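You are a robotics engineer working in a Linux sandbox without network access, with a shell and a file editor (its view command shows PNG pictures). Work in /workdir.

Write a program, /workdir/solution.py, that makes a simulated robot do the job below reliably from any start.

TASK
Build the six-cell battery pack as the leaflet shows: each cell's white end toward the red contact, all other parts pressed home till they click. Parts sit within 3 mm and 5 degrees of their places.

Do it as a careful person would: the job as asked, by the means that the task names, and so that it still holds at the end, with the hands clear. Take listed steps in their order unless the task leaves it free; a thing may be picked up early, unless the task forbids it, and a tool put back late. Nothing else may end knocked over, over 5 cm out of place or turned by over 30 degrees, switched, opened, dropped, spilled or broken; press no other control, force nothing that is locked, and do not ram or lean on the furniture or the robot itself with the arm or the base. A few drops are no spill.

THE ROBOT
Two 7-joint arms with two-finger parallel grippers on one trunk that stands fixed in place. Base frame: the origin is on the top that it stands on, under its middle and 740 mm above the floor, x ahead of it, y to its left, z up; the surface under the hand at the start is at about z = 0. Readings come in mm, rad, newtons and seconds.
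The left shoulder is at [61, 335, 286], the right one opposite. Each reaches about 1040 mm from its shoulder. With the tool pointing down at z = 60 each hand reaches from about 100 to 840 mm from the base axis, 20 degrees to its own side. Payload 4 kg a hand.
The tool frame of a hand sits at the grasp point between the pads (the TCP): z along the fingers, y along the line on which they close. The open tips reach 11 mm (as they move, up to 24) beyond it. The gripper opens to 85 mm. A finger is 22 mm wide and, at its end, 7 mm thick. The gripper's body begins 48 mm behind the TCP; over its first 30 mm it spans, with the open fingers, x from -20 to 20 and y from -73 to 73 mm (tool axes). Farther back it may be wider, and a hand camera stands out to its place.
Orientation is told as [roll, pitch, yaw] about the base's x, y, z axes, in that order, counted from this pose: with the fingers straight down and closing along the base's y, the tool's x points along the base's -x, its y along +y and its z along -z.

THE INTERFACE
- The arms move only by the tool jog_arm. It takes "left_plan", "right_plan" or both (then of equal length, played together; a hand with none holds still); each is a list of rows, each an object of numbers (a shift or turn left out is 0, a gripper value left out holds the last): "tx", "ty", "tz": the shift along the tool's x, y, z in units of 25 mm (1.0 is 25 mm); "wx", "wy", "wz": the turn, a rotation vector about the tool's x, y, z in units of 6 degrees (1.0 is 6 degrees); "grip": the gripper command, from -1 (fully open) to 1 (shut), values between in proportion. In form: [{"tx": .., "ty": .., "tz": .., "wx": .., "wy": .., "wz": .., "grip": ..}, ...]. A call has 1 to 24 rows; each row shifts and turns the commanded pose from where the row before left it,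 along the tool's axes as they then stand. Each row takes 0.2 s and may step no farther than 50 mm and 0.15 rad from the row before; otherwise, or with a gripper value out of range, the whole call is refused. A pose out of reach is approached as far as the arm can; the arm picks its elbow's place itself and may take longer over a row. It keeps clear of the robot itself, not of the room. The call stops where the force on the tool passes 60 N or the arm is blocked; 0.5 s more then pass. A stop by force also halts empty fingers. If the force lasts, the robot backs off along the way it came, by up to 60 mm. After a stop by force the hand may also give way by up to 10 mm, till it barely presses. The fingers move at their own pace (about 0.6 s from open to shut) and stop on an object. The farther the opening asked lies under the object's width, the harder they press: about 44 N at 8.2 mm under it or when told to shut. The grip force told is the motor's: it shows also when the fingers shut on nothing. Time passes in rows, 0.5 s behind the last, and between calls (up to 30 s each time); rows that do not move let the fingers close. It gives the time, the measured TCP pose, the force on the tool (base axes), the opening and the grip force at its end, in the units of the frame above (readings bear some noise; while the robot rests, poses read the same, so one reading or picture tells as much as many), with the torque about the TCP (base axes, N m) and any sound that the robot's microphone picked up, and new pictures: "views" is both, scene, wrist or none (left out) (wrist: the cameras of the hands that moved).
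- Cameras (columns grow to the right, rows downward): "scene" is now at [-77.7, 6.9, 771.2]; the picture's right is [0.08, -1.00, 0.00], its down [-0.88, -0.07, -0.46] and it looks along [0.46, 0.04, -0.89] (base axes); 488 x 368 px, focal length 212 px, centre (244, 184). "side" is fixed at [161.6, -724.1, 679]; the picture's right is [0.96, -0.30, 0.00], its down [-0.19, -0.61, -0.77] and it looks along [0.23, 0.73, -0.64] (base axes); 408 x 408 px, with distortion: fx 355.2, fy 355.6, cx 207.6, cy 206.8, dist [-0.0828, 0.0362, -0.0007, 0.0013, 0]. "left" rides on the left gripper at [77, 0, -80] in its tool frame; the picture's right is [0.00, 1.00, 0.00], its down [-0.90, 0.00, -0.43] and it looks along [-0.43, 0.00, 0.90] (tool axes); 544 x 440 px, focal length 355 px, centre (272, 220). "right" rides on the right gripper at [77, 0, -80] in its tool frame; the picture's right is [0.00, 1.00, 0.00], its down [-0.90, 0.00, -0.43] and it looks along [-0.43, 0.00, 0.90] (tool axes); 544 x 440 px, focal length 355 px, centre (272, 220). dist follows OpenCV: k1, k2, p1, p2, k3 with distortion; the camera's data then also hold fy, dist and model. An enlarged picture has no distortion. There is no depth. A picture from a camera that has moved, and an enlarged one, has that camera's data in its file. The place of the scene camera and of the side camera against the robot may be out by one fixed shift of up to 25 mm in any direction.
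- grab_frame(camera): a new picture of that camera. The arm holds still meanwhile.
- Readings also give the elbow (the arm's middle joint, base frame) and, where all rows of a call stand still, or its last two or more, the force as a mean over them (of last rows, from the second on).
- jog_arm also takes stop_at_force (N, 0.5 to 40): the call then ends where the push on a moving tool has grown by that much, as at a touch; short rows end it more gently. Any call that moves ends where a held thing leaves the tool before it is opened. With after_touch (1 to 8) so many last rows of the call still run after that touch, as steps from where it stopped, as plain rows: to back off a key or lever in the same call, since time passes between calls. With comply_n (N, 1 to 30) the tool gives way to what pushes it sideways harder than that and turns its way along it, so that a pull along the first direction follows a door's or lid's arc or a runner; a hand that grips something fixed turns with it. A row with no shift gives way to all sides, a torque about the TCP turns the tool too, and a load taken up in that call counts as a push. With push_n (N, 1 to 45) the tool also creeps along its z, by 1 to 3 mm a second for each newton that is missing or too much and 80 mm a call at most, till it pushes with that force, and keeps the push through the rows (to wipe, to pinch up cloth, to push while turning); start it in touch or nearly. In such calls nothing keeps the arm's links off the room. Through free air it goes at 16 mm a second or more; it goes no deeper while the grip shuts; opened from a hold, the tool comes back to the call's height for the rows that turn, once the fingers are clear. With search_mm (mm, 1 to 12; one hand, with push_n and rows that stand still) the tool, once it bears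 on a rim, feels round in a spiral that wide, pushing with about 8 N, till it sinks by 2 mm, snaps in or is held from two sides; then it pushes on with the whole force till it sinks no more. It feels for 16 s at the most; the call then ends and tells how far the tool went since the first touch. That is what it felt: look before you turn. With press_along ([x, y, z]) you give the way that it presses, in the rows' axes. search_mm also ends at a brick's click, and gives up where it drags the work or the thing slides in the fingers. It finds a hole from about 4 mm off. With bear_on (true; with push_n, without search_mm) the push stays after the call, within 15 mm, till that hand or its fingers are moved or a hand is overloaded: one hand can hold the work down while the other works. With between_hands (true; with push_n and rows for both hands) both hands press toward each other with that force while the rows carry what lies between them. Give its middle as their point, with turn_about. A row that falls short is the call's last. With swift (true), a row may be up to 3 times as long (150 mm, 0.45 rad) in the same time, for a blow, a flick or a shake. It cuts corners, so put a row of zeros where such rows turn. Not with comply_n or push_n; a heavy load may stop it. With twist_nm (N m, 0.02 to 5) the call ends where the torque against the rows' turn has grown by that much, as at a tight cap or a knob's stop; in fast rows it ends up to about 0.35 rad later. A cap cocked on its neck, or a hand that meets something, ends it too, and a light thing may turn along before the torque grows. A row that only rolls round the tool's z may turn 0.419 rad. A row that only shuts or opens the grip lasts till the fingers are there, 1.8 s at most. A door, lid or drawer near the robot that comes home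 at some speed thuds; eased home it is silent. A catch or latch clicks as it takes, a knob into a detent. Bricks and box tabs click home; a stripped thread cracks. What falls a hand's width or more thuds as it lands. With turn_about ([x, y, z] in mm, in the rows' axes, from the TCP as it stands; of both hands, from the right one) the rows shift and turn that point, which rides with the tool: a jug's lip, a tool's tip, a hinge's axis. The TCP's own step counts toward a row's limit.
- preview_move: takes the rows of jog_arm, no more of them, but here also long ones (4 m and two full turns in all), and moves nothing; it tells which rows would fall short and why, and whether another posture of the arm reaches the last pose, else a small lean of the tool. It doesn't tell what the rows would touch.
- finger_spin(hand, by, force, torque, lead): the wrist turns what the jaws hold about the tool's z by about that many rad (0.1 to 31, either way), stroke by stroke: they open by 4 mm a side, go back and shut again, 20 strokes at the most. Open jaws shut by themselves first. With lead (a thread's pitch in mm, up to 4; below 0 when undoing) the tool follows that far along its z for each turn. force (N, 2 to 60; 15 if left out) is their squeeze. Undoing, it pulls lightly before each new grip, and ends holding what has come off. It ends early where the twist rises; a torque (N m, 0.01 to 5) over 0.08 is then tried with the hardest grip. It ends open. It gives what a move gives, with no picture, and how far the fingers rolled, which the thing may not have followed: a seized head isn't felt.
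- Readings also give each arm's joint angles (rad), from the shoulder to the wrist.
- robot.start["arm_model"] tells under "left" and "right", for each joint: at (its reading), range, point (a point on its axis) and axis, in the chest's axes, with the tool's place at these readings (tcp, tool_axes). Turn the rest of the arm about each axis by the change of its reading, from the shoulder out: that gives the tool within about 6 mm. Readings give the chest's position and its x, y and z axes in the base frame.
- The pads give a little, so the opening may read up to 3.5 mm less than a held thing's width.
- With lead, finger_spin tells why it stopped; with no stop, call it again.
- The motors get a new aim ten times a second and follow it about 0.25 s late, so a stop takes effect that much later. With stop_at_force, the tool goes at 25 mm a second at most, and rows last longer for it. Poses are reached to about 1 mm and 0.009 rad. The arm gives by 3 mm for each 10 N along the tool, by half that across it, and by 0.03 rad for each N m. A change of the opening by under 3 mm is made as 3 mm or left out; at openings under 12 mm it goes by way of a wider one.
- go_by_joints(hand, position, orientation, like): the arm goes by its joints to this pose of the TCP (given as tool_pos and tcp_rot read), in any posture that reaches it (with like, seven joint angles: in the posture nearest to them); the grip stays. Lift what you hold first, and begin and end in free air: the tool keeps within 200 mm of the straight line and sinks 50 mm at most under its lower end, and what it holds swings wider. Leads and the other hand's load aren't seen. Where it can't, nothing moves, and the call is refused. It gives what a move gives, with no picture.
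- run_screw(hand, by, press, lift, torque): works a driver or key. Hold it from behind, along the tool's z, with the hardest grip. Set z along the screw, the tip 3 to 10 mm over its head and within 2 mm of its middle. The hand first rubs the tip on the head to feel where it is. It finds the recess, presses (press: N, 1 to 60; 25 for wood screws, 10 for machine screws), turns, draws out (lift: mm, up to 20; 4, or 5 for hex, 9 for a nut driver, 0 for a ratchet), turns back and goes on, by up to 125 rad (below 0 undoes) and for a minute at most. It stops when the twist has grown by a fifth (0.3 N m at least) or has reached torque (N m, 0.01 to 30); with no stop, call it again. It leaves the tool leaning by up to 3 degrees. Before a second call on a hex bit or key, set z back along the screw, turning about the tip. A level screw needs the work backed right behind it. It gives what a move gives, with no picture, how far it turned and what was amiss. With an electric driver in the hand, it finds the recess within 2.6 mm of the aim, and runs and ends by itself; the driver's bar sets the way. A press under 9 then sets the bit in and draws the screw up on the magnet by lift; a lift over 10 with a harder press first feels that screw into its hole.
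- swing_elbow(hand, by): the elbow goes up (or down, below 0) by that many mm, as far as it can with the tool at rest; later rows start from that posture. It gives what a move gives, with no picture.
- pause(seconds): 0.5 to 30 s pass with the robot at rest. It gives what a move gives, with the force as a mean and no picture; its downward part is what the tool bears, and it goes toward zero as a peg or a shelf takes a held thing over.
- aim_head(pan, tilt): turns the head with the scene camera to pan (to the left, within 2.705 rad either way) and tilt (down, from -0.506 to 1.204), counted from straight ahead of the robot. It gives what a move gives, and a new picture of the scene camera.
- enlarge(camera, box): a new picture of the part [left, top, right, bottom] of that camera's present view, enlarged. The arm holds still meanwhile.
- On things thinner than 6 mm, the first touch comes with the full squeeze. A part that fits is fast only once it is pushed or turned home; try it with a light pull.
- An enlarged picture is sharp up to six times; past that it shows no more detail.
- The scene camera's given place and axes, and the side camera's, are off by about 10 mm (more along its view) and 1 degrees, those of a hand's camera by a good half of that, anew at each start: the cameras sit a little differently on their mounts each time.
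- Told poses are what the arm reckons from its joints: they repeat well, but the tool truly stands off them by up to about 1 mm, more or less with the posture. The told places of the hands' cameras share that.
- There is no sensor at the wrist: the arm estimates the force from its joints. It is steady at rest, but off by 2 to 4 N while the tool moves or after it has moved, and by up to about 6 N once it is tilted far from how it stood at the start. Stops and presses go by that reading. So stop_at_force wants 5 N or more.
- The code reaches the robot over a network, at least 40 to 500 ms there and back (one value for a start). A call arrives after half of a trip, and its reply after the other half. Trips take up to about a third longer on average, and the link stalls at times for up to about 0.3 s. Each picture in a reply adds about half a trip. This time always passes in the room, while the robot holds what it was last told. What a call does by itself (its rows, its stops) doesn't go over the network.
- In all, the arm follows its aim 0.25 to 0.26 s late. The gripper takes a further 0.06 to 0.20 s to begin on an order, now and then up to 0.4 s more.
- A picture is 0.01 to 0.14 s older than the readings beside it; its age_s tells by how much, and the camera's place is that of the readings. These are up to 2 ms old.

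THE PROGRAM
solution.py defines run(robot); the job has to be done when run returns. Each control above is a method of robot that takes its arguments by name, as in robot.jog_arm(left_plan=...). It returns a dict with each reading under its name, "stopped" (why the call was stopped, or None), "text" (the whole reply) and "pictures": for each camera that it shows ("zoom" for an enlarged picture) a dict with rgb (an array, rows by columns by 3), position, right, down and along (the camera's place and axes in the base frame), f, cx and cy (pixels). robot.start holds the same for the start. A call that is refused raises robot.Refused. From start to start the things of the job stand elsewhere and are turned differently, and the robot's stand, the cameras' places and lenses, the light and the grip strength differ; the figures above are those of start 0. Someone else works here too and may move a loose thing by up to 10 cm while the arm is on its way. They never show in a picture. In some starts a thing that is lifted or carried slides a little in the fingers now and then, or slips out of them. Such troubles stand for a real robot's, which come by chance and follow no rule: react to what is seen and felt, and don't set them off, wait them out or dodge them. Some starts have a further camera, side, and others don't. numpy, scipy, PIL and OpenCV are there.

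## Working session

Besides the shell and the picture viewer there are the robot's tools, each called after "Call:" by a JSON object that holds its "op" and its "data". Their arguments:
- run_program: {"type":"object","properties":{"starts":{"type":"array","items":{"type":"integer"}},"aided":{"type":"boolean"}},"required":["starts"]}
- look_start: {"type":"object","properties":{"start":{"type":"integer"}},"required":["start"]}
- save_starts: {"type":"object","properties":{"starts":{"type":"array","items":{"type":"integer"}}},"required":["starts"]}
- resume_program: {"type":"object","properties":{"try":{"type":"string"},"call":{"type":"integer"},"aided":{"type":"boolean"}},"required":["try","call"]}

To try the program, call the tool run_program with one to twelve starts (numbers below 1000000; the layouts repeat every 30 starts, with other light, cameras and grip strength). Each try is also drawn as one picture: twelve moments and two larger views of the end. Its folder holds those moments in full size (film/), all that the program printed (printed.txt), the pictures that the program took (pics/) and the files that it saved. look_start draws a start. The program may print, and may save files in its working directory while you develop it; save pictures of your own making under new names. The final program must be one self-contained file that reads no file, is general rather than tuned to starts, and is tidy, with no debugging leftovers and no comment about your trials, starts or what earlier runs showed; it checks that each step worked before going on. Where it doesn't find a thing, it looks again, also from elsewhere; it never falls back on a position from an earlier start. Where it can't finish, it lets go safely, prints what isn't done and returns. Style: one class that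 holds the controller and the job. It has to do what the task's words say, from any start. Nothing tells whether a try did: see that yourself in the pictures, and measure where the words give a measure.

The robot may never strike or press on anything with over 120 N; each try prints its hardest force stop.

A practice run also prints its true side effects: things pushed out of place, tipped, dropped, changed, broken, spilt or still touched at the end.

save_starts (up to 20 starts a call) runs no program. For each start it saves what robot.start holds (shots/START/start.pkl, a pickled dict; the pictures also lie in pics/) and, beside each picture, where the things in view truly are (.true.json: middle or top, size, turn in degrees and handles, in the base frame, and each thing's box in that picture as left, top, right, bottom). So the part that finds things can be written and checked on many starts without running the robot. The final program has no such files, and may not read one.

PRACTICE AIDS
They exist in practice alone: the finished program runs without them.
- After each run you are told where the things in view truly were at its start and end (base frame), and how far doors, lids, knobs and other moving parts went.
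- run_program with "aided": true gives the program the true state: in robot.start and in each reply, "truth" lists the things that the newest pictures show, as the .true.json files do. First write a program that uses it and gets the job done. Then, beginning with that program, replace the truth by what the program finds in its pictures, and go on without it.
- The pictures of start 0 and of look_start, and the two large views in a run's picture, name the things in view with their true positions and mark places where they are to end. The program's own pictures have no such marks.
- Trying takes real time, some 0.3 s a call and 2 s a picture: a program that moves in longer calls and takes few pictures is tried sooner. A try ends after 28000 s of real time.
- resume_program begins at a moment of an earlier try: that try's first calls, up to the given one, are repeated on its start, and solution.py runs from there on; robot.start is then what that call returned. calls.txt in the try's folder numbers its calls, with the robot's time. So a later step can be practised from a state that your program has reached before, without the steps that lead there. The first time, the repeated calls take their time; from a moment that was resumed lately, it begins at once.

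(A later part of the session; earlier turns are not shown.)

```bash
cd /workdir && cat src/a_geo.py src/b_things.py
```

```text
import functools
import itertools
from types import SimpleNamespace

import cv2
import numpy as np
from scipy.spatial import ConvexHull
from scipy.spatial.transform import Rotation

X, Y, Z = np.eye(3)
HANDS = ("left", "right")
OTHER = {"left": "right", "right": "left"}


class Record(SimpleNamespace):
    """A bundle of named values, equal only to itself."""
    __eq__, __ne__, __hash__ = object.__eq__, object.__ne__, object.__hash__


class Mishap(Exception):
    """A step did not go as planned."""


# --------------------------------------------------------------------------
# Poses: 4 x 4 matrices, millimetres and radians
# --------------------------------------------------------------------------

def unit(v):
    return v / np.maximum(np.linalg.norm(v, axis=-1, keepdims=True), 1e-12)


def frame(axes=None, origin=(0, 0, 0)):
    pose = np.eye(4)
    pose[:3, :3] = np.eye(3) if axes is None else axes
    pose[:3, 3] = origin
    return pose


def shift(*v):
    return frame(None, np.ravel(v))


def turn(vector, about=(0, 0, 0)):
    axes = cv2.Rodrigues(np.array(vector, float))[0]
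    return frame(axes, about - axes @ about)


def spin(axis, degrees, about=(0, 0, 0)):
    return turn(axis * np.radians(degrees), about)


def stack(vectors, shifts):
    """Poses from rotation vectors and shifts."""
    poses = np.tile(np.eye(4), (len(vectors), 1, 1))
    poses[:, :3, :3], poses[:, :3, 3] = Rotation.from_rotvec(vectors).as_matrix(), shifts
    return poses


def inv(pose):
    return np.linalg.inv(pose)


def apply(pose, points):
    """Points in the outer frame; a stack of poses gives a stack of point sets."""
    points = np.asarray(points, float)
    if pose.ndim == 2:
        return points @ pose[:3, :3].T + pose[:3, 3]
    return points @ np.swapaxes(pose[..., :3, :3], -1, -2) + pose[..., None, :3, 3]


def rotvec(axes):
    return Rotation.from_matrix(axes[..., :3, :3]).as_rotvec()


def apart(a, b):
    """Distance (mm) and angle (degrees) between two poses."""
    return np.linalg.norm(a[:3, 3] - b[:3, 3]), np.degrees(np.linalg.norm(rotvec(inv(a) @ b)))


def swing(a, b):
    """Rotation vector of the least turn that takes direction a to direction b."""
    axis = np.cross(a, b)
    return unit(axis) * np.arctan2(np.linalg.norm(axis), a @ b)


def tool(origin, closing, approach):
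    """Tool pose with its fingers along `approach`, closing along `closing`."""
    z = unit(np.array(approach, float))
    y = unit(closing - z * (z @ closing))
    return frame(np.column_stack([np.cross(y, z), y, z]), origin)


def tilt(poses):
    """Degrees by which tools are off pointing straight down."""
    return np.degrees(np.arccos(np.clip(-poses[..., 2, 2], -1, 1)))


def behind(poses, distance):
    return poses @ shift(0, 0, -distance)


def above(poses, height):
    return shift(0, 0, height) @ poses


def grid(*ranges):
    return np.array(list(itertools.product(*ranges)), float)


def downward(origin, yaw=0.0, pitch=0.0):
    return shift(origin) @ spin(Z, yaw) @ spin(Y, 180 + pitch)


# --------------------------------------------------------------------------
# Shapes: unions of convex solids, with samples along their edges
# --------------------------------------------------------------------------

def block(xs, ys, zs, top=0.0, bottom=0.0):
    """Corners of a box; `top` and `bottom` are the chamfers of these faces."""
    (x0, x1), (y0, y1), (z0, z1) = sorted(xs), sorted(ys), sorted(zs)
    layers = ((z0, bottom), (z0 + bottom, 0), (z1 - top, 0), (z1, top))
    return np.unique([(x, y, z) for z, c in layers
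                      for x in (x0 + c, x1 - c) for y in (y0 + c, y1 - c)], axis=0).astype(float)


def pm(half, middle=0.0):
    return middle - half, middle + half


def lathe(profile, sides=32):
    angles = np.arange(sides) * 2 * np.pi / sides
    return np.array([(r * np.cos(a), r * np.sin(a), z) for r, z in profile for a in angles])


def mirrored(solids, *axes):
    for axis in axes:
        solids = solids + [s * (1 - 2 * axis) for s in solids]
    return solids


def depth_in(planes, points):
    """How deep points lie in a convex piece; below 0 outside."""
    return -(planes[:, :3] @ points.reshape(-1, 3).T + planes[:, 3:]).max(axis=0).reshape(points.shape[:-1])


def hull_edges(corners, hull, step, most=200):
    """Samples along the edges of a convex piece: place, direction and the normals of both faces."""
    normals, rows = hull.equations[:, :3], []
    for i, (simplex, neighbours) in enumerate(zip(hull.simplices, hull.neighbors)):
        for k, j in enumerate(neighbours):
            a, b = corners[np.delete(simplex, k)]
            length = np.linalg.norm(b - a)
            if j > i and normals[i] @ normals[j] < 0.9999 and length > 0.3:
                count = int(np.clip(round(length / step), 1, most))
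                rows += [(a + (b - a) * (m + 0.5) / count, (b - a) / length, normals[i], normals[j])
                         for m in range(count)]
    return np.array(rows)


def hull_skin(pieces, hulls, count):
    """Points spread evenly over the pieces (so is every leading run of them), their normals and owners."""
    facets = np.vstack([piece[hull.simplices] for piece, hull in zip(pieces, hulls)])
    owner = np.repeat(np.arange(len(hulls)), [len(hull.simplices) for hull in hulls])
    sides = facets[:, 1:] - facets[:, :1]
    area = np.cumsum(np.linalg.norm(np.cross(sides[:, 0], sides[:, 1]), axis=1)) / 2
    spread = (0.5 + np.arange(count)[:, None] / 1.22074408460576 ** np.arange(1, 4)) % 1
    facet = np.searchsorted(area, spread[:, 0] * area[-1])
    weights = np.sqrt(spread[:, 1:2]) * np.column_stack([spread[:, 2], 1 - spread[:, 2]])
    at = facets[facet, 0] + np.sum(weights[..., None] * sides[facet], axis=1)
    return at, np.vstack([hull.equations[:, :3] for hull in hulls])[facet], owner[facet], area[-1] / count


def ball_round(piece):
    return piece.mean(axis=0), np.linalg.norm(piece - piece.mean(axis=0), axis=1).max()


def planes_of(hull):
    return np.unique(hull.equations.round(6), axis=0)


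def skin_of(points, give):
    """Points on a surface and the extra room wanted at each, in small patches of equal count."""
    patches = [np.arange(len(points))]
    while len(patches[0]) > 16:
        patches = [half for patch in patches for half in np.array_split(
            patch[np.argsort(points[patch, np.ptp(points[patch], axis=0).argmax()])], 2)]
    index = np.array([np.resize(patch, len(patches[0])) for patch in patches])
    middles = points[index].mean(axis=1)
    return Record(points=points[index], give=give[index], middles=middles,
                  radii=(np.linalg.norm(points[index] - middles[:, None], axis=2) + give[index]).max(axis=1))


def shape(step, solids, marks=None, most=200):
    """`solids` and `marks` map paints to convex pieces; marks are thin prints that hide nothing."""
    painted = [(paint, piece) for group in (solids, marks or {}) for paint in group for piece in group[paint]]
    paints, pieces = zip(*painted)
    solids = pieces[:sum(map(len, solids.values()))]
    hulls = [ConvexHull(piece) for piece in pieces]
    planes = list(map(planes_of, hulls))
    edges = [hull_edges(piece, hull, step, most) for piece, hull in zip(pieces, hulls)]
    owner = np.repeat(np.arange(len(edges)), list(map(len, edges)))
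    at, along, first, second = np.vstack(edges).transpose(1, 0, 2)
    keep = np.ones(len(at), bool)
    for k, solid in enumerate(planes[:len(solids)]):
        def depth(a, b, solid=solid):
            return depth_in(solid, at + 0.15 * (a * first + b * second))
        seam = ((depth(1, -1) > 0) | (depth(-1, 1) > 0)) & (depth(1, 1) <= 0)
        flush = (depth(1, 0) > -0.01) | (depth(0, 1) > -0.01)
        keep &= (owner == k) | ~((seam & flush) | (depth(0, 0) > 0.03))
    spots, normals, owners, patch = hull_skin(pieces, hulls, 4000)
    bare = np.all([(owners == k) | (depth_in(piece, spots + 0.03 * normals) < 0) for k, piece in enumerate(planes)], 0)
    corners = np.vstack(solids)
    corners = corners[ConvexHull(corners).vertices]
    middle, sparse = (corners.min(axis=0) + corners.max(axis=0)) / 2, at[::len(at) // 250 + 1]
    return Record(solids=solids, planes=planes[:len(solids)], painted=painted, corners=corners, middle=middle,
                  radius=np.linalg.norm(corners - middle, axis=1).max(), balls=list(map(ball_round, solids)),
                  skin=skin_of(sparse, np.zeros(len(sparse))),
                  at=at[keep], along=along[keep], first=first[keep], second=second[keep],
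                  spots=spots[bare], normals=normals[bare], paints=np.array(paints)[owners[bare]], area=patch * bare.sum())


def bulk(solids):
    """A shape that only stands in the way."""
    return Record(solids=solids, planes=[planes_of(ConvexHull(s)) for s in solids], balls=list(map(ball_round, solids)))


def moved(form, pose):
    """The edges and solids of a shape in an outer frame."""
    axes = pose[:3, :3].T
    return Record(at=apply(pose, form.at), along=form.along @ axes, first=form.first @ axes, second=form.second @ axes,
                  planes=[planes @ inv(pose) for planes in form.planes], middle=apply(pose, form.middle),
                  balls=[(apply(pose, middle), radius) for middle, radius in form.balls])


def screened(thing, pose, points, eye):
    """Which points the thing hides from the eye."""
    points, eye = apply(inv(pose), points), apply(inv(pose), eye)
    rays = unit(points - eye)
    hidden = np.zeros(len(points), bool)
    for planes, (middle, radius) in zip(thing.planes, thing.balls):
        near = np.flatnonzero(~hidden & (np.sum((middle - eye) ** 2) - (rays @ (middle - eye)) ** 2 < radius ** 2))
        if len(near):
            a = points[near] @ planes[:, :3].T + planes[:, 3] + 0.05
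            b = planes[:, :3] @ eye + planes[:, 3] + 0.05
            cross = a / np.where(a == b, 1e-9, a - b)
            enter = np.where(a > 0, np.where(b > 0, 2, cross), 0).max(axis=1)
            leave = np.where((a <= 0) & (b > 0), cross, 1).min(axis=1)
            hidden[near] = enter < leave
    return hidden


# --------------------------------------------------------------------------
# The things of the job, each in its own frame
# --------------------------------------------------------------------------

UNSEEN, MAT, WOOD, ORANGE, RED, BLUE, YELLOW, GREEN, PCB, WHITE, GREY, BLACK, METAL, PAPER, TAKEN = range(15)


def tray_shape():
    """Tray in its wooden jig: x toward the red end, z from the bench."""
    def wall(outer, inner, ends, foot, top):
        rim = inner + np.sign(outer - inner)
        return np.array([(u, v, z) for v in ends for u, z in
                         ((outer, foot), (outer, top), (rim, top), (inner, top - 1), (inner, foot))], float)
    swap, flip = [1, 0, 2], np.array([-1, 1, 1])
    ribs = [block(xs, pm(1.5, 6.3), (13, 21), top=1) for xs in ((20, 32.8), (39.2, 52), (92, 104.8))]
    stops = mirrored([block((111.1, 113.6), (13, 24), (13, 21), top=1)], Y)
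    socket = mirrored([wall(12.3, 9.9, pm(3.45, 119.5), 13, 19)[:, swap]], Y) + [
        wall(125.3, 122.95, pm(12.3), 13, 19), wall(113.7, 116.05, pm(12.3), 13, 19)]
    end = [wall(140, 137, pm(27), 10, 22), lathe([(5.5, 13), (5.5, 32.2)], 24) + 131 * X]
    tray = [block(pm(139), pm(29), (10, 13))] + mirrored([wall(30, 27, pm(140), 10, 22)[:, swap]], Y)
    jig = mirrored([block((116.5, 140), (30.5, 40.5), (10, 17)), block((140.5, 150.5), (6.5, 40.5), (10, 17))], X, Y)
    return shape(2.5, {GREY: tray + mirrored(end, X) + mirrored(ribs, X, Y),
                       WOOD: jig + [block(pm(155), pm(46), (0, 10))], RED: stops, YELLOW: socket,
                       BLUE: [s * flip for s in stops], WHITE: [s * flip for s in socket]},
                 {BLACK: mirrored([lathe([(2.8, 32.2), (2.8, 32.26)], 24) + 131 * X], X)})


def bridge_shape(paint):
    wings = mirrored([block(pm(2.7), (1.6, 26.2), (-4.5, 9.5), top=0.8)], Y)
    return shape(1.2, {paint: wings + [block(pm(2.7), pm(26.2), (-9.5, -4.5), bottom=0.8)]},
                 {METAL: mirrored([block(pm(2.76), (12.4, 22.4), (-5.5, 4.5))], Y)})


def cell_shape():
    body, band = (lathe(profile)[:, [2, 0, 1]] for profile in
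                  ([(8.3, -32.5), (9.1, -31.7), (9.1, 22.5)], [(9.1, 22.5), (9.1, 31.7), (8.3, 32.5)]))
    return shape(1.5, {GREEN: [body], WHITE: [band]})


def lid_shape():
    def label(x, length, width):
        return block(pm(length, x), pm(width), (13, 13.06))
    return shape(2.5, {GREY: [block(pm(140), pm(30), (0, 13))]},
                 {WHITE: [label(-68, 42, 17)], YELLOW: [label(68, 42, 11)],
                  METAL: [label(0, 14.9, 4.9), label(-131, 2.9, 2.9), label(131, 2.9, 2.9)]})


def rack_shape():
    cradles = [block(pm(5, x), pm(1.5, y + side), (8, 13))
               for x in (-70, -22, 22, 70) for y in (-48, 0, 48) for side in (-10.5, 10.5)]
    return shape(4.0, {WOOD: [block(pm(90), pm(68), (0, 8))] + cradles})


def leaflet_shape():
    """A card tent, known by the foot of its front and the mat round it."""
    def across(section):
        return np.array([(x, y, z) for x in pm(210) for y, z in section], float)
    apron = [block(pm(250), (-122, -97), (0, 0.1))] + mirrored([block((211, 250), (-97, -50), (0, 0.1))], X)
    form = shape(8.0, {UNSEEN: [across([(-96.5, 0), (96.5, 0), (0, 265)])]},
                 {PAPER: [across([(-96.6, 0), (-96.4, 0), (-67.5, 80)])], MAT: apron})
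    shown = form.paints != UNSEEN
    form.spots, form.normals, form.paints = form.spots[shown], form.normals[shown], form.paints[shown]
    form.middle, form.area = np.array([0, -93.0, 10]), form.area * shown.mean()
    return form


UPRIGHT = [np.eye(4)]
LYING = [spin(Y, 90), spin(Y, -90)]
HALF_TURN = [np.eye(4), spin(Z, 180)]


def pinch(closing, xs, ys, zs, enough):
    """Two opposite faces of a box that the pads may take; `enough` mm2 of them make a firm hold."""
    low, high = np.array([xs, ys, zs], float).T
    return Record(closing=closing, middle=(low + high) / 2, size=high - low, width=(high - low) @ closing, enough=enough)


def kind(name, form, paint, rests=UPRIGHT, heights=(0,), guises=UPRIGHT, axis=None, pinches=(), tops=(), clicks=True):
    """`rests` are the ways it may lie and `heights` the levels it may lie on. `guises` are turns that leave it
    looking much the same, `axis` is that of a round thing, and `tops` are the places to press it home by."""
    return Record(name=name, shape=form, paint=paint, rests=rests, heights=heights, guises=guises, axis=axis,
                  pinches=pinches, tops=tops, clicks=clicks)


def bridge_kind(name, paint):
    box = pm(2.7), pm(26.2), pm(9.5)
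    return kind(name, bridge_shape(paint), paint, LYING, guises=[np.eye(4), spin(X, 180)], tops=[9.5 * Z],
                pinches=[pinch(X, *box, 170), pinch(Y, *box, 70), pinch(Z, *box, 110)])


def fuse_kind(name, paint):
    box = pm(3), pm(9.5), pm(9.5)
    return kind(name, shape(0.8, {paint: [block(*box, 0.8, 0.8)]}), paint, LYING, guises=[np.eye(4), spin(X, 90)],
                tops=[9.5 * Z], pinches=[pinch(X, *box, 150), pinch(Y, *box, 60), pinch(Z, *box, 60)])


def board_kind():
    sheet, connector = (pm(1.1), pm(110), (0, 13)), (pm(4), pm(14), (8, 25))
    form = shape(1.2, {PCB: [block(*sheet)], BLACK: [block(*connector, top=1.2)]},
                 {WOOD: [block(pm(2.2), pm(9.5), (25, 25.3))]}, 40)
    return kind("board", form, PCB, LYING + UPRIGHT, (0, 8.3), guises=[np.eye(4), spin(Y, 180, 6.5 * Z)], tops=[25 * Z],
                pinches=[pinch(X, *connector, 200), pinch(Y, *connector, 70), pinch(Z, *sheet, 90)])


def pin_kind():
    head, shaft = lathe([(6.5, 0), (6.5, 7.2), (5.7, 8)]), lathe([(1.5, -12), (2.5, -11), (2.5, 0)], 24)
    return kind("pin", shape(0.7, {ORANGE: [head, shaft]}), ORANGE, LYING[:1], axis=Z, tops=[8 * Z],
                guises=[np.eye(4), spin(X, 180, -2 * Z)],
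                pinches=[pinch(Y, pm(2.5), pm(6.5), (0, 7.2), 32), pinch(X, pm(6.5), pm(2.5), (0, 7.2), 32),
                         pinch(Y, pm(3), pm(2.5), (-11, 0), 45)])


TRAY = kind("tray", tray_shape(), GREY, guises=HALF_TURN)
BLOCK = kind("contact block", shape(4.0, {WOOD: [block(pm(80), pm(68), (0, 16))]}), WOOD)
HOLDER = kind("board holder", shape(4.0, {WOOD: [block(pm(120), pm(18), (0, 12))]}), WOOD)
RACK = kind("cell rack", rack_shape(), WOOD)
RAIL = kind("rail", shape(6.0, {ORANGE: [block(pm(272), pm(7.5), (0, 18))]}), ORANGE)
LEAFLET = kind("leaflet", leaflet_shape(), WHITE)
TRUNK = kind("trunk", shape(20.0, {UNSEEN: [lathe([(47, 0), (47, 22)], 12), block(pm(24), pm(24), (0, 740))] + [
    lathe([(49, 0), (49, 340)], 12) + (60, y, 0) for y in (330, -330)]}), UNSEEN)

RED_BRIDGE, BLUE_BRIDGE = bridge_kind("red bridge", RED), bridge_kind("blue bridge", BLUE)
WHITE_BRIDGE = bridge_kind("white bridge", WHITE)
FUSE, SWITCH = fuse_kind("yellow fuse", YELLOW), fuse_kind("thermal switch", WHITE)
BOARD, PIN = board_kind(), pin_kind()
CELL = kind("cell", cell_shape(), GREEN, UPRIGHT, (8,), HALF_TURN, X, [pinch(Y, pm(31), pm(9.1), pm(3.2), 95)],
            [9.1 * Z], clicks=False)
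LID = kind("lid", lid_shape(), GREY, guises=HALF_TURN, pinches=[pinch(Y, pm(140), pm(30), (0, 13), 220)],
           tops=[(x, 0, 13) for x in (40, -100, 100)])


def leaflet_steps():
    """The leaflet's steps in order: a kind of part, and the equally good poses it may have in the tray."""
    def step(sort, place, turns=(0, 180)):
        return sort, np.array([shift(place) @ spin(Z, angle) for angle in turns])
    return [step(RED_BRIDGE, (108, 0, 22.5)), step(BLUE_BRIDGE, (-108, 0, 22.5)),
            *[step(WHITE_BRIDGE, (x, 0, 22.5)) for x in (36, -36)],
            *[step(CELL, (x, y, 22.1), [0]) for y in (17.4, -17.4) for x in (72, 0, -72)],
            step(BOARD, (0, 0, 18), (90, 270)),
            step(SWITCH, (-119.5, 0, 22.5)), step(FUSE, (119.5, 0, 22.5)),
            step(LID, (0, 0, 22), [0]),
            *[step(PIN, (x, 0, 35), range(0, 360, 30)) for x in (131, -131)]]


# --------------------------------------------------------------------------
# The hand, in its tool frame
# --------------------------------------------------------------------------

def tip_reach(opening):
    """How far the finger tips stand beyond the TCP: they ride on 57.5 mm links."""
    return np.sqrt(57.5 ** 2 - (opening / 2 - 5.7) ** 2) - 33.0


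@functools.lru_cache(None)
def pads_shape(opening):
    tip = tip_reach(opening)
    outline = [(side * (6 + 5 * np.cos(a)), tip - 5 + 5 * np.sin(a))
               for side in (1, -1) for a in np.linspace(0, np.pi / 2, 7)] + [(11, tip - 37.5), (-11, tip - 37.5)]
    layers = [np.array([(x, opening / 2 + y, z) for x, z in outline for y in ys]) for ys in ((-0.3, 1.15), (1.16, 6.1))]
    return shape(1.0, {GREY: mirrored(layers[:1], Y)}, {GREY: mirrored(layers[1:], Y)})


def finger_pieces(opening):
    """Pad, the link behind it and the linkage above, for both fingers."""
    half, tip = opening / 2, tip_reach(opening)

    def piece(width, outline):
        return np.array([(x, y, z) for x in pm(width) for y, z in outline], float)
    wide = max(64, half + 31)
    return mirrored([
        block(pm(11), (half, half + 7), (tip - 37.5, tip)),
        piece(7.5, [(half + 7, tip - 5), (half + 13.5, tip - 6), (half + 31, tip - 48), (half + 7, tip - 48)]),
        piece(20, [(half + 1, tip - 39), (half + 14, tip - 39), (half + 31, tip - 47), (wide, -62), (wide, -100),
                   (0, -100), (0, -66)])], Y)


@functools.lru_cache(None)
def hand_shape(opening):
    """Fingers, body, wrist and camera; the farther from the tips, the more room they want."""
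    camera = np.array([(x, y, z) for x, z in ((89, -74), (65, -85), (100, -98), (76, -109)) for y in pm(46)], float)
    bracket = np.array([(x, y, z) for x, z in ((95, -98), (70, -95), (30, -140), (45, -165)) for y in pm(18)], float)
    form = bulk(finger_pieces(opening) + [lathe([(39, -155), (39, -92), (24, -66)], 8),
                                          lathe([(49, -355), (49, -155)], 8), camera, bracket])
    steps = (4, 4, 8, 8, 18, 18, 30, 35, 18, 35)
    points = np.vstack([np.vstack([piece, hull_edges(piece, ConvexHull(piece), step)[:, 0]])
                        for piece, step in zip(form.solids, steps)])
    form.skin = skin_of(points, np.interp(points[:, 2], (-250, -70, -10), (15, 4, 0)))
    return form


@functools.lru_cache(None)
def fingers_shape(opening):
    return bulk(finger_pieces(opening))
```

```bash
cd /workdir && cat src/d_arm.py src/e_plan.py
```

```text
# --------------------------------------------------------------------------
# The arms: their joints with the elbow up, and straight paths as rows for jog_arm
# --------------------------------------------------------------------------

SIDE = {"left": 1, "right": -1}
SHOULDER = {hand: np.array([60.0, 330.0 * side, 285.8]) for hand, side in SIDE.items()}
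UPPER_ARM, FOREARM, WRIST_TO_TCP = 420.8, 314.4, 309.5


def tool_poses(hand, angles):
    """The poses of the tool for a stack of joint angles."""
    side, poses = SIDE[hand], np.eye(4)
    offsets = SHOULDER[hand], 0 * Z, 11.7 * side * Y, UPPER_ARM * Z - 12.8 * side * Y, FOREARM * Z, 0 * Z, 0 * Z
    for offset, axis, angle in zip(offsets, (-side * Z, Y, side * Z, Y, side * Z, Y, side * Z), np.transpose(angles)):
        poses = poses @ stack(angle[:, None] * axis, offset)
    return poses @ shift(WRIST_TO_TCP * Z) @ spin(Z, 180)


def span_of(hand, poses):
    """The line from the shoulder to the wrist, and its length."""
    line = poses[..., :3, 3] - WRIST_TO_TCP * poses[..., :3, 2] - SHOULDER[hand]
    return line, np.linalg.norm(line, axis=-1)


def postures(hand, poses):
    """Joint angles that reach the poses with the elbow at its highest, with the wrist bent one way and the other."""
    def corner(a, b, opposite):
        return np.arccos(np.clip((a ** 2 + b ** 2 - opposite ** 2) / (2 * a * b), -1, 1))
    side, (line, span) = SIDE[hand], span_of(hand, poses)
    heading = np.arctan2(line[..., 1], line[..., 0])
    lean = np.arccos(line[..., 2] / span) - corner(UPPER_ARM, span, FOREARM)
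    elbow = np.pi - corner(UPPER_ARM, FOREARM, span)
    across = unit(np.cross(Z, line))
    along = np.sin(lean + elbow)[..., None] * np.cross(across, Z) + np.cos(lean + elbow)[..., None] * Z
    local = np.stack([np.cross(across, along), across, along], axis=-2) @ poses[..., :3, :3]
    return np.stack([np.stack([
        -side * heading, lean, 0 * lean, elbow, side * np.arctan2(way * local[..., 1, 2], way * local[..., 0, 2]),
        way * np.arccos(np.clip(local[..., 2, 2], -1, 1)), side * np.arctan2(-way * local[..., 2, 1], way * local[..., 2, 0])
    ], axis=-1) for way in (1, -1)])


def ways(start, end):
    """Series of joint angles from one posture to another, straight or by a raised arm, the quickest first."""
    random = np.random.default_rng(0)

    def stop(share, lift, scatter):
        angles = start + np.clip(share + scatter * random.normal(size=7), 0, 1) * (end - start)
        return angles + lift * np.array([0, -1, 0, 0, 0, np.cos(angles[4]), 0])
    found = [np.array([start, *(stop(share, lift, scatter) for share in shares), end])
             for scatter in [0] + [0.5] * 12 for lift in (0.15, 0.3, 0.5, 0.75)
             for shares in ([0.5], [0.1], [0.9], [0.2, 0.8], [0, 0.7], [0.3, 1], [0, 1])]
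    found = [way for way in found if np.all(np.abs(way[1:-1, 5]) < 2) and np.all(way[1:-1, 1] > -0.45)]
    return sorted([np.array([start, end]), *found], key=lambda way: np.sum(0.5 + np.abs(np.diff(way, axis=0)).max(axis=1)))


def sweep(hand, start, end):
    """Tool poses, close together, on the straight way of the joints."""
    count = int(np.abs(end - start) @ (40, 40, 25, 35, 20, 25, 8) / 1.5) + 3
    return tool_poses(hand, np.linspace(start, end, count))


def glide(start, goal, stride=45.0, swerve=0.14):
    """Poses along a straight line, the tool turning the short way."""
    way, vector = goal[:3, 3] - start[:3, 3], rotvec(inv(start) @ goal)
    count = int(np.ceil(max(np.linalg.norm(way) / stride, np.linalg.norm(vector) / swerve, 1)))
    shares = np.arange(1, count + 1)[:, None] / count
    return list(stack(0 * shares * Z, shares * way) @ start @ stack(shares * vector, 0 * Z))


def as_rows(path):
    rows = []
    for a, b in zip(path, path[1:]):
        step = inv(a) @ b
        values = np.r_[step[:3, 3] / 25, np.degrees(rotvec(step)) / 6]
        rows.append(dict(zip(("tx", "ty", "tz", "wx", "wy", "wz"), map(float, values))))
    return rows


def grip_value(opening):
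    return float(np.clip(1 - opening / 42.6, -1, 1))


# --------------------------------------------------------------------------
# Room for the hand, and the ways to grip a thing. Costs: lower is better, infinite is out of the question.
# --------------------------------------------------------------------------

def solids_of(form, pose):
    """The convex pieces of a shape in the outer frame: their planes and their bounds."""
    back = inv(pose)
    return [(planes @ back, corners.min(axis=0), corners.max(axis=0))
            for planes, corners in zip(form.planes, (apply(pose, solid) for solid in form.solids))]


def room(form, poses, solids, most=10.0):
    """For each pose of a shape, the least distance (up to `most`) from its skin to the solids."""
    poses, skin = np.reshape(poses, (-1, 4, 4)), form.skin
    gaps, reach = np.full(len(poses), float(most)), np.tile(skin.radii + most, len(poses))
    middles = np.ascontiguousarray(apply(poses, skin.middles).reshape(-1, 3).T)
    lows, highs = middles - reach, middles + reach
    least, greatest = lows.min(axis=1, initial=np.inf), highs.max(axis=1, initial=-np.inf)
    for planes, low, high in solids:
        if all(low < greatest) and all(high > least):
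            near = np.flatnonzero(np.all((lows < high[:, None]) & (highs > low[:, None]), axis=0))
            near = near[-depth_in(planes, middles[:, near].T) < reach[near]]
            pose, patch = np.divmod(near, len(skin.radii))
            distances = -depth_in(planes, apply(poses[pose], skin.points[patch])) - skin.give[patch]
            np.minimum.at(gaps, pose, distances.min(axis=1))
    return gaps


def headroom(form, poses):
    """For each pose of a shape, the height of its lowest point."""
    points, give = form.skin.points.reshape(-1, 3), form.skin.give.ravel()
    return (poses[..., 2, :3] @ points.T - give).min(axis=-1) + poses[..., 2, 3]


def open_for(width):
    return max(width + 6.5, 13.0)


def gripping_room(width, tools, solids):
    """Room for a hand that comes in open and shuts on something of this width, or lets go of it and leaves."""
    gaps = room(hand_shape(open_for(width)), tools, solids, 3)
    for form, back in ((hand_shape(width), 0), (hand_shape(open_for(width)), 15), (hand_shape(open_for(width)), 40)):
        free = gaps > -3
        gaps[free] = np.minimum(gaps[free], room(form, behind(tools[free], back), solids, 3))
    return gaps


def gap_cost(gaps, least):
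    return np.where(gaps < least, np.inf, 0.9 * (3 - gaps))


def ramp(value, easy, limit):
    share = np.maximum((value - easy) / (limit - easy), 0)
    return np.where(share > 1, np.inf, 4 * share ** 2)


def posture(hand, poses):
    """The better joint angles for each pose, and their cost."""
    angles, span = postures(hand, poses), span_of(hand, poses)[1]
    swivel, bend, roll = np.moveaxis(np.abs(angles[..., 4:]), -1, 0)
    costs = ramp(swivel, 1.8, 2.8) + ramp(bend, 0.5, 0.22) + ramp(bend, 1.6, 1.95) + ramp(roll, 2.4, 2.9)
    rank = np.minimum(costs, 20) + 0.01 * swivel + 20 * (np.maximum(swivel, roll) > 3.04)
    return (np.where((rank[0] < rank[1])[..., None], *angles),
            costs.min(axis=0) + ramp(span, 300, 252) + ramp(span, 620, 722))


def strain(hand, poses):
    return posture(hand, poses)[1]


@functools.lru_cache(None)
def grips_on(sort, faces):
    """Tool poses, in the thing's frame, that pinch these faces, and their costs. On a round thing only that
    counts which the pads cover on both sides of its axis."""
    counts = np.clip(faces.size * (1 - faces.closing) / 0.4, 1, 28).astype(int)
    spots = grid(*[((np.arange(n) + 0.5) / n - 0.5) * size for n, size in zip(counts, faces.size)])
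    patch = np.prod(faces.size) / faces.width / len(spots)
    poses, costs = [], []
    for angle in range(0, 360, 15):
        axes = spin(faces.closing, angle) @ tool((0, 0, 0), faces.closing, np.roll(faces.closing, 1))
        across, deep = np.abs(axes[:3, :3].T[[0, 2]]) @ faces.size / 2
        side = np.arange(0, min(across + 8, 70), np.clip(across / 8, 1, 6))
        tips = grid(np.r_[-side[:0:-1], side], deep - 0.8 * np.arange(-3, (2 * deep - 2) / 0.8))
        tips = tips[tips[:, 1] < 25 - deep]
        covered = True
        for points in [spots] if sort.axis is None else [spots, spots * (2 * sort.axis - 1)]:
            x, z = np.abs(points @ axes[:3, 0] - tips[:, :1]), points @ axes[:3, 2] - tips[:, 1:]
            covered &= np.hypot(np.maximum(x - 8, 0), np.maximum(z + 3, 0)) < 3
        firm = covered.sum(axis=1) * patch > 0.4 * faces.enough
        tips, covered = tips[firm], covered[firm]
        hold = covered.sum(axis=1) * patch / faces.enough
        off_middle = faces.middle + covered @ spots / covered.sum(axis=1)[:, None] - sort.shape.middle
        costs.append(-4 * np.log(np.minimum(hold, 1)) + 3 * np.linalg.norm(off_middle, axis=1) / sort.shape.radius
                     + 0.03 * np.abs(tips[:, 0]) + 0.5 * (angle % 90 > 0))
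        origins = np.column_stack([tips[:, 0], np.zeros(len(tips)), tips[:, 1] - tip_reach(faces.width)])
        poses.append(shift(faces.middle) @ axes @ stack(0 * origins, origins))
    poses, costs = np.vstack(poses), np.concatenate(costs)
    return np.vstack([poses, poses @ spin(Z, 180)]), np.r_[costs, costs]


def grazing(sort, width, grips):
    """The cost of the hand's coming near the thing anywhere but on the pinched faces."""
    gaps = room(hand_shape(width + 4), grips, solids_of(sort.shape, np.eye(4)), 3)
    return np.where(gaps < 0.3, np.inf, 4 * np.maximum(1.8 - gaps, 0))


def hands_room(giver, taker):
    """Room between two hands on one thing; each is a width and its grips in the thing's frame."""
    (width, grip), (other_width, grips) = giver, taker
    gaps = gripping_room(other_width, grips, solids_of(hand_shape(width), grip))
    return np.minimum(gaps, room(hand_shape(other_width), grips, solids_of(hand_shape(open_for(width)), grip), 3))


@functools.lru_cache(None)
def meeting_places():
    """Frames in the air before the trunk where a thing may change hands, and their costs."""
    options = grid(range(240, 420, 40), range(-160, 200, 80), (80, 130), range(-75, 90, 15), (-15, 0, 15))
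    poses = np.array([shift(x, y, z) @ spin(Z, yaw) @ spin(X, lean) for x, y, z, yaw, lean in options])
    return poses, np.square((options - (300, 0, 80, 0, 0)) / (150, 250, 70, 70, 25)).sum(axis=1)


def canonical(sort, pose, leeway=1):
    """The pose made exactly level if it nearly is; a round thing is turned about its axis till its y is level."""
    middle, axes = apply(pose, sort.shape.middle), pose[:3, :3]
    if sort.axis is not None:
        level = np.cross(Z, axes @ sort.axis)
        if np.linalg.norm(level) > 0.1:
            pose = pose @ turn(sort.axis * np.arctan2(unit(level) @ axes @ np.cross(sort.axis, Y), level @ axes[:, 1]
                                                      / np.linalg.norm(level)))
    steepest = pose[:3, np.argmax(np.abs(pose[2, :3]))]
    lean = swing(steepest * np.sign(steepest[2]), Z)
    nearly = np.linalg.norm(lean) < leeway * np.clip(1.2 / sort.shape.radius, 0.015, 0.07)
    return turn(lean, middle) @ pose if nearly else pose
```

```bash
cd /workdir && sed -n 1,420p src/f_job.py
```

```text
# --------------------------------------------------------------------------
# The job
# --------------------------------------------------------------------------

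# x, y and yaw of the left and the right hand, and their opening, for each look over the bench
SURVEY = (((400, 260, 20), (420, -380, 30), 85), ((370, 360, 90), (400, -150, 60), 60),
          ((290, 330, 180), (260, -130, 180), 40), ((260, 90, 190), (330, -380, 180), 20),
          ((400, 210, 270), (380, -300, 270), 85))
CLEAR_HEIGHT = 320
PARKING = {"left": (280, 500, CLEAR_HEIGHT), "right": (280, -500, CLEAR_HEIGHT)}
FIXTURES = (TRAY, RAIL, LEAFLET, BLOCK, RACK, HOLDER)
STOCK = ((TRAY, 1), (RAIL, 1), (LEAFLET, 1), (LID, 1), (CELL, 6), (BLOCK, 1), (RACK, 1), (HOLDER, 1), (BOARD, 1),
         (RED_BRIDGE, 1), (BLUE_BRIDGE, 1), (WHITE_BRIDGE, 2), (FUSE, 1), (SWITCH, 1), (PIN, 2))
TOUCH = 8
PUSHES = (18, 30, 45)
CELL_DROP = 4.0
SEATED = 1.4


class PackBuilder:
    """Builds the pack. A grip is the pose of the tool in the frame of the thing that it takes."""

    def __init__(self, robot):
        self.robot, self.now = robot, robot.start
        self.lens = {hand: make_view(robot.start["pictures"][hand]) for hand in HANDS}
        self.mount, self.mat = dict.fromkeys(HANDS, MOUNT), {}
        self.things, self.keep_out, self.border = [], solids_of(TRUNK.shape, np.eye(4)), None
        self.held = dict.fromkeys(HANDS)
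        self.aim = {hand: self.pose(hand) for hand in HANDS}
        self.clicks = self.setbacks = 0

    # ---- what is where

    def pose(self, hand):
        axes = Rotation.from_euler("xyz", self.now[hand + "_tcp_rot"]).as_matrix()
        return frame(axes * (-1, 1, -1), self.now[hand + "_tool_pos"])

    def angles(self, hand):
        return np.array(self.now[hand + "_joint angles"])

    def opening(self, hand):
        return max(round(2 * self.now[hand + "_opening"]) / 2, 0.0)

    def holder(self, part):
        return next((hand for hand, hold in self.held.items() if hold and hold.part is part), None)

    def held_pose(self, hand):
        return self.pose(hand) @ inv(self.held[hand].grip)

    def the(self, sort):
        return next(thing for thing in self.things if thing.sort is sort)

    def lying(self, but=None):
        return [thing for thing in self.things if thing is not but and not thing.lost and not self.holder(thing)]

    def solids(self, but=None):
        return self.keep_out + [solid for thing in self.lying(but) for solid in solids_of(thing.sort.shape, thing.pose)]

    def in_hand(self, hand):
        """The hand and what it holds, as shapes with their poses."""
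        hold = self.held[hand]
        return [(hand_shape(self.opening(hand)), self.pose(hand))] + (
            [(hold.part.sort.shape, self.held_pose(hand))] if hold else [])

    def screens(self, thing, place):
        """The other things that may hide this one near a place."""
        others = [(other.sort.shape, other.pose) for other in self.lying(thing) if other.sort is not LEAFLET]
        others += [self.in_hand(hand)[1] for hand, hold in self.held.items() if hold and hold.part is not thing]
        return [(form, pose) for form, pose in others
                if np.linalg.norm(apply(pose, form.middle) - place) < form.radius + min(thing.sort.shape.radius, 110) + 30]

    def slots(self, sort):
        """Where a thing stands if it is in a holder of its own."""
        holders = [thing for thing in self.lying() if thing.sort is HOLDER and sort is BOARD]
        return [holder.pose @ shift(BOARD.heights[1] * Z) @ spin(Z, 90) for holder in holders]

    def on_bench(self, places):
        return depth_in(self.border, places) > 10

    # ---- moving

    def listen(self, reply):
        self.clicks += any(line.startswith("heard") and ("snap" in line or "click" in line)
                           for line in reply["text"].lower().splitlines())

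    def heed(self, reply):
        """Take in the readings after a move: what clicked, and whether the fingers still hold their parts."""
        self.now = reply
        self.listen(reply)
        for hand, hold in self.held.items():
            if hold and self.opening(hand) < max(hold.opening - 3, 1.5):
                hold.part.pose, hold.part.lost = self.held_pose(hand), True
                self.held[hand] = None
                raise Mishap("it slipped out of the fingers")

    def jog(self, hand, goals, stride=12.0, **options):
        """Go in straight lines through the goals; tells whether nothing stopped the hand."""
        distance, angle = apart(self.aim[hand], self.pose(hand))
        path = [self.aim[hand] if distance < 1.5 and angle < 0.8 else self.pose(hand)]
        for goal in goals:
            path += glide(path[-1], goal, stride, stride / 100)
        rows, self.aim[hand] = as_rows(path), path[-1]
        for first in range(0, len(rows), 24):
            self.heed(self.robot.jog_arm(**{hand + "_plan": rows[first:first + 24]}, **options))
            if self.now["stopped"]:
                return False
        return True

    def set_opening(self, hand, opening):
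        self.heed(self.robot.jog_arm(**{hand + "_plan": [{"grip": grip_value(opening)}]}))

    def route(self, hand, goal):
        """The quickest way to the goal, as joint angles, that keeps clear of everything."""
        start, end, hold = self.angles(hand), posture(hand, goal)[0], self.held[hand]
        solids = self.solids() + [solid for shown in self.in_hand(OTHER[hand]) for solid in solids_of(*shown)]
        loads = [(hand_shape(self.opening(hand)), np.eye(4))]
        loads += [(hold.part.sort.shape, inv(hold.grip))] if hold else []

        def gaps(poses):
            return np.min([np.minimum(room(form, poses @ place, solids, 20), headroom(form, poses @ place) - 15)
                           for form, place in loads], axis=0)
        ends = tool_poses(hand, np.array([start, end]))
        tightest = gaps(ends) - 2

        def clear(poses):
            wanted = (tightest + 0.1 * np.linalg.norm(poses[:, None, :3, 3] - ends[:, :3, 3], axis=2)).min(axis=1)
            return np.all(gaps(poses) >= np.minimum(wanted, 18))
        for way in ways(start, end):
            poses = np.vstack([sweep(hand, *leg) for leg in zip(way, way[1:])])
            if clear(poses[2::5]) and clear(poses):
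                return way[1:]
        raise Mishap("there is no free way for the arm")

    def hop(self, hand, angles, pose=None, halvings=4):
        """Turn the joints straight to these angles; what the robot won't do at once is done in halves."""
        pose = tool_poses(hand, angles[None])[0] if pose is None else pose
        try:
            self.heed(self.robot.go_by_joints(
                hand=hand, position=pose[:3, 3].tolist(), like=angles.tolist(),
                orientation=Rotation.from_matrix(pose[:3, :3] * (-1, 1, -1)).as_euler("xyz").tolist()))
        except self.robot.Refused:
            if not halvings:
                raise
            self.hop(hand, (self.angles(hand) + angles) / 2, None, halvings - 1)
            self.hop(hand, angles, pose, halvings - 1)
        self.aim[hand] = pose
        if apart(self.pose(hand), pose)[0] > 6:
            raise Mishap("the arm did not get to its goal")

    def travel(self, hand, goal, opening=None):
        """Go a long way through free air, with the fingers as narrow as they are at either end."""
        if opening is not None and opening < self.opening(hand) - 2:
            self.set_opening(hand, opening)
        *stops, end = self.route(hand, goal)
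        for angles in stops:
            self.hop(hand, angles)
        self.hop(hand, end, goal)
        if opening is not None and opening > self.opening(hand) + 2:
            self.set_opening(hand, opening)

    def effort(self, hand, poses):
        """The cost of going to each pose: the arm's strain there, and how far its joints have to turn."""
        angles, costs = posture(hand, poses)
        return costs + 0.5 * np.abs(angles - self.angles(hand)).max(axis=-1)

    def park(self, hand):
        if np.linalg.norm(self.pose(hand)[:3, 3] - PARKING[hand]) > 30:
            poses = np.array([downward(PARKING[hand], yaw) for yaw in range(0, 360, 20)])
            self.travel(hand, poses[np.argmin(self.effort(hand, poses))])

    def creep(self, hand, *goals, stride=4.0):
        """Go slowly through near goals; tells whether nothing was touched."""
        return self.jog(hand, goals, stride, stop_at_force=TOUCH)

    def withdraw(self, hand, way):
        """Move off straight, also when a push has left the arm's aim deeper than the tool."""
        goal = shift(way) @ self.pose(hand)
        for _ in range(4):
            self.jog(hand, [goal])
            if apart(self.pose(hand), goal)[0] < 6:
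                return

    def push(self, hand, force, **options):
        """Press straight down."""
        self.heed(self.robot.jog_arm(**{hand + "_plan": [{"tz": 0.0}] * 6}, push_n=force,
                                     press_along=(-self.pose(hand)[2, :3]).tolist(), **options))

    # ---- looking

    def view_of(self, hand, picture):
        view = make_view(picture)
        view.hand, view.opening, view.tool = hand, self.opening(hand), view.pose @ inv(MOUNT)
        view.pose, view.screens = view.tool @ self.mount[hand], [(fingers_shape(view.opening), view.tool)]
        return view

    def paint(self, view):
        label(view, self.mat[view.hand], [apply(pose, piece) for form, pose in view.screens for piece in form.solids])
        return view

    def look(self, hand, points=None, margin=8):
        """A new picture of the hand's camera, enlarged to the points and `margin` mm round them."""
        if points is None:
            reply = self.robot.grab_frame(camera=hand)
        else:
            lens = self.lens[hand]
            lens.pose = self.pose(hand) @ self.mount[hand]
            pixels = np.clip(project(lens, points), 0, lens.size)
            spread = np.ptp(pixels, axis=0) + 2 * margin * pixels_per_mm(lens, points.mean(axis=0))
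            half = lens.size / 2 * np.clip((spread / lens.size).max(), 1 / 6, 1)
            centre = np.clip((pixels.min(axis=0) + pixels.max(axis=0)) / 2, half, lens.size - half)
            reply = self.robot.enlarge(camera=hand, box=[round(c) for c in (*(centre - half), *(centre + half))])
        self.listen(reply)
        view, other = self.view_of(hand, *reply["pictures"].values()), OTHER[hand]
        if apart(self.pose(other), view.tool)[0] < 150:
            view.screens.append((fingers_shape(self.opening(other)), self.pose(other)))
        return self.paint(view)

    def survey(self, turn_by=0):
        """Pictures of the whole bench, from above everything on it."""
        for hand in HANDS:
            if self.pose(hand)[2, 3] < CLEAR_HEIGHT - 5:
                self.jog(hand, [above(self.pose(hand), CLEAR_HEIGHT - self.pose(hand)[2, 3])], 40)
        views = []
        for *places, opening in SURVEY:
            for hand, (x, y, yaw) in zip(HANDS, places):
                self.travel(hand, downward((x, y, CLEAR_HEIGHT), yaw + turn_by), opening)
                views.append(self.view_of(hand, self.robot.grab_frame(camera=hand)["pictures"][hand]))
        return views

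    def fit_mount(self, hand, views, landmarks, reaches, slack):
        """Correct where a camera sits on its hand, by the finger pads and by things whose places are known."""
        forms, frames = [], []
        for view in (view for view in views if view.hand == hand):
            shown = [pads_shape(view.opening)] + [moved(thing.sort.shape, inv(view.tool) @ thing.pose)
                                                  for thing in landmarks if showing([view], thing.sort.shape, thing.pose)]
            forms += shown
            frames += [Record(**{**vars(view), "pose": self.mount[hand], "screens": []})] * len(shown)
        self.mount[hand] = inv(fit(forms, np.eye(4), frames, reaches, slack)[0]) @ self.mount[hand]
        for view in views:
            view.pose = view.tool @ self.mount[view.hand]

    def calibrate(self, views):
        for hand in HANDS:
            own = [view for view in views if view.hand == hand]
            self.mat[hand] = mat_tint(own)
            narrow = min(own, key=lambda view: abs(view.opening - 40))
            pads, _ = find_pads(Record(**{**vars(narrow), "pose": MOUNT, "screens": []}), pads_shape(narrow.opening))
            self.mount[hand] = inv(pads) @ MOUNT
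            self.fit_mount(hand, views, [], (1, 0.7, 0.5, 0.4), (3, 3, 3, 0.02, 0.02, 0.02))
        self.take_stock(views, ((TRAY, 1), (LID, 1), (BLOCK, 1)))
        for reaches in ((5, 4, 3), (3, 2), (3, 2), (2, 1.5), (1.5, 1), (1, 1)):
            for thing in self.lying():
                thing.pose, _ = fit(thing.sort.shape, thing.pose, showing(views, thing.sort.shape, thing.pose),
                                    reaches, (3, 3, 1e-3, 1e-5, 1e-5, 0.02))
            for hand in HANDS:
                self.fit_mount(hand, views, self.lying(), np.minimum(reaches, 2), (2, 2, 2, 0.01, 0.01, 0.01))

    def take_stock(self, views, stock):
        """Find the things in the survey's pictures, and mark where the hands must not go."""
        strike_out([self.paint(view) for view in views], TRUNK.shape, np.eye(4))
        self.things, (self.border, far, left) = [], mat_border(views)
        tall = [block((far - 3, far + 300), pm(1200), (0, 1000)), block((430, far), (left - 3, left + 500), (0, 800))]
        for sort, count in stock:
            nearest = self.the(TRAY).pose[0, 3] if sort is LEAFLET and not self.the(TRAY).lost else -np.inf
            found = search(sort, views, lambda places: self.on_bench(places) & (places[:, 0] > nearest),
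                           spread_of(sort, len(sort.rests) > 1 or sort is PIN), count + 3)
            if self.slots(sort) and (not found or likeness(sort, found[0], views) < 0.45):
                found = self.slots(sort)
            for _ in range(count):
                found.sort(key=lambda pose: likeness(sort, pose, views))
                lost = not found or likeness(sort, found[-1], views) < (0.1 if sort.shape.radius < 60 else -0.3)
                self.things.append(Record(sort=sort, pose=None if lost else found.pop(), lost=lost, home=False))
                if not lost:
                    strike_out(views, sort.shape, self.things[-1].pose)
            if sort is RAIL and not self.the(RAIL).lost and not self.the(TRAY).lost:
                rail = max((self.the(RAIL).pose @ half for half in HALF_TURN),
                           key=lambda pose: pose[:3, 1] @ (pose[:3, 3] - self.the(TRAY).pose[:3, 3]))
                self.border = np.vstack([self.border, np.array([0, 1, 0, 0]) @ inv(rail)])
                tall += [apply(rail, block(pm(272), (near, 500), (0, top))) for near, top in ((35, 120), (170, 275))]
        self.keep_out = solids_of(TRUNK.shape, np.eye(4)) + solids_of(bulk(tall), np.eye(4))

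    def viewpoint(self, part, views, distance, hands=HANDS):
        """The hand and the pose that show most of what the views have not shown of a part."""
        form, middle = part.sort.shape, apply(part.pose, part.sort.shape.middle)
        spots, normals = apply(part.pose, form.spots[:200]), form.normals[:200] @ part.pose[:3, :3].T
        screens, solids = self.screens(part, middle), self.solids()

        def facing(eye):
            hidden = np.any([screened(*screen, spots, eye) for screen in screens], axis=0)
            return np.maximum(np.sum(normals * unit(eye - spots), axis=1), 0) * ~hidden

        def framed(tool_pose):
            lens = Record(**{**vars(self.lens["left"]), "pose": tool_pose @ MOUNT})
            return in_picture(lens, project(lens, spots)) & ~screened(fingers_shape(85), tool_pose, spots, lens.pose[:3, 3])
        eyes = [view.pose[:3, 3] for view in views]
        known = np.max([facing(view.pose[:3, 3]) * framed(view.tool) for view in views] + [np.zeros(len(spots))], axis=0)
        poses, costs = [], []
        for yaw, slant in itertools.product(range(0, 360, 20), (25, 42) if distance < 250 else (12, 28)):
            eye = apply(shift(middle) @ spin(Z, yaw) @ spin(Y, -slant), distance * Z)
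            gain = np.maximum(facing(eye) - known, 0)
            for pitch in (pitch for pitch in (-15, 0, 15) if 10 <= slant + pitch <= 43):
                poses.append(downward(eye, yaw, pitch) @ shift(-MOUNT[:3, 3]))
                seen = framed(poses[-1])
                costs.append(9 * any(np.linalg.norm(eye - other) < 0.4 * distance for other in eyes)
                             - 40 * np.mean(gain * seen) - 10 * np.mean(seen) + abs(pitch) / 20)
        poses = np.array(poses)
        gaps = np.min([np.minimum(room(hand_shape(width), poses, solids, 15), headroom(hand_shape(width), poses) - 10)
                       for width in (13, 85)], axis=0)
        costs = {hand: costs + ramp(gaps, 15, 6) + self.effort(hand, poses) + self.whim(poses) for hand in hands}
        hand = min(hands, key=lambda hand: costs[hand].min())
        if np.isfinite(costs[hand].min()):
            return hand, poses[np.argmin(costs[hand])]
        if distance > 420:
            raise Mishap("there is no place to look at it from")
        return self.viewpoint(part, views, distance + 70)

    def look_at(self, part, views, distance, margin):
        hand, pose = self.viewpoint(part, views, distance, [views[-1].hand] if views else HANDS)
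        self.park(OTHER[hand])
        self.travel(hand, pose, 85)
        return self.look(hand, apply(part.pose, part.sort.shape.corners), margin)

    def seek(self, part):
        """Find a part anew: round the place where it was last, else all over the bench."""
        sort = Record(**{**vars(part.sort), "rests": LYING + UPRIGHT + [spin(X, 180)], "heights": (0, 12, 24)})
        for turn_by in (None, 0, 45):
            if turn_by is not None:
                self.park("left"), self.park("right")
                views = [self.paint(view) for view in self.survey(turn_by)]
            elif part.pose is not None:
                part.pose, views = above(part.pose, 10 - apply(part.pose, sort.shape.middle)[2]), []
                for _ in range(3):
                    views.append(self.look_at(part, views, 330, 400))
            else:
                continue
            strike_out(views, TRUNK.shape, np.eye(4))
            for thing in self.lying(part):
                strike_out(views, thing.sort.shape, thing.pose)
            found = search(sort, views, self.on_bench, spread_of(sort, True), 4)
            if found and likeness(sort, found[0], views) > (0.3 if turn_by is None else 0.1):
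                part.pose, part.lost = found[0], False
                return
        raise Mishap("it is nowhere to be seen")

    def locate(self, part, views):
        """Fit a part to close views, resting level if they allow it; tells whether they bear it out."""
        sort, form, fits = part.sort, part.sort.shape, []
        screens = self.screens(part, apply(part.pose, form.middle))
        for start in (part.pose, *climb(form, np.array([part.pose] * 3), views, spread_of(sort, True))[:2]):
            for guise in sort.guises:
                fits.append(fit_together(sort, canonical(sort, start) @ guise, views, (4, 4, 4, 0.2, 0.2, 0.2), screens))
        resting = [(pose, 1e-3) for pose in self.slots(sort)] + [(above(self.the(TRAY).pose @ part.seat, 2), 3)]
        for start in (part.pose, max(fits, key=lambda found: found.merit).pose):
            for guise, height in itertools.product(sort.guises, sort.heights):
                level = canonical(sort, start, 8) @ guise
                drop = apply(level, form.corners)[:, 2].min() - height
                if abs(drop) < 6 and np.abs(level[2, :3]).max() > 0.99999:
                    resting.append((above(level, -drop), 1e-3))
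        for pose, play in resting:
            if apart(pose, part.pose)[0] < 30:
                fits.append(fit_together(sort, pose, views, (4, 4, play, 1e-5, 1e-5, 0.2), screens))
                fits[-1].merit += 0.08
        best = max(fits, key=lambda found: found.merit)
        if not borne_out(sort, best.pose, best.support, best.views):
            return False
        part.pose, views[:] = best.pose, best.views
        self.relate(part, views)
        part.pose = canonical(sort, part.pose)
        return True

    def relate(self, part, views):
        """Make the poses of a part and of the things close by agree, as the same views show them."""
        gaps = {thing: room(part.sort.shape, part.pose, solids_of(thing.sort.shape, thing.pose), 20)[0]
                for thing in self.lying(part) if thing.sort is not LEAFLET and not thing.home}
        near, anchored = sorted((thing for thing in gaps if gaps[thing] < 20), key=gaps.get), False
        for thing in sorted(near, key=lambda thing: thing.sort not in FIXTURES):
            fixed, screens = thing.sort in FIXTURES, self.screens(thing, part.pose[:3, 3])
            seen, support = fit(thing.sort.shape, thing.pose, views, FINE,
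                                (1.5, 1.5, 0.7, 1e-5, 1e-5, 1e-5 if fixed else 0.02), screens)
            if support > 0.5 and not fixed:
                thing.pose = seen
            elif support > 0.5 and not anchored:
                anchored = True
                for shown in (part, *views):
                    shown.pose = thing.pose @ inv(seen) @ shown.pose

    def examine(self, part):
        """Get the exact pose of a loose part; tells whether it is known which of its sides is the top."""
        distance = max(165, 2.2 * part.sort.shape.radius)
        for _ in range(3):
            if part.lost:
                self.seek(part)
            views = []
            for _ in range(2):
                views.append(self.look_at(part, views, distance, 20))
            if self.locate(part, views):
                break
            part.lost = True
        else:
            raise Mishap("the pictures do not bear out where it lies")
        while part.sort in (FUSE, SWITCH):
            side = contact_side(part.pose, views, self.screens(part, part.pose[:3, 3]))
            if side is not None:
                part.pose = part.pose @ side
                break
            if len(views) == 4:
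                return False
            views.append(self.look_at(part, views, distance, 20))
        return True

    def refit(self, hand, part, pose):
        """Where this hand's camera sees a part that should be at about this pose. One picture says little of
        depth: that comes from the level that the part lies on, or from the hand that holds it."""
        form, middle = part.sort.shape, apply(pose, part.sort.shape.middle)
        view, screens = self.look(hand, apply(pose, form.corners), 10), self.screens(part, middle)
        basis, turns = ((line_of_sight(view, middle), (0.02, 0.02, 0.02)) if self.holder(part) else
                        (np.eye(3), (0.004, 0.004, 0.04)))
        starts = [pose, *nudged(form, pose, view, screens, 6, basis)]
```

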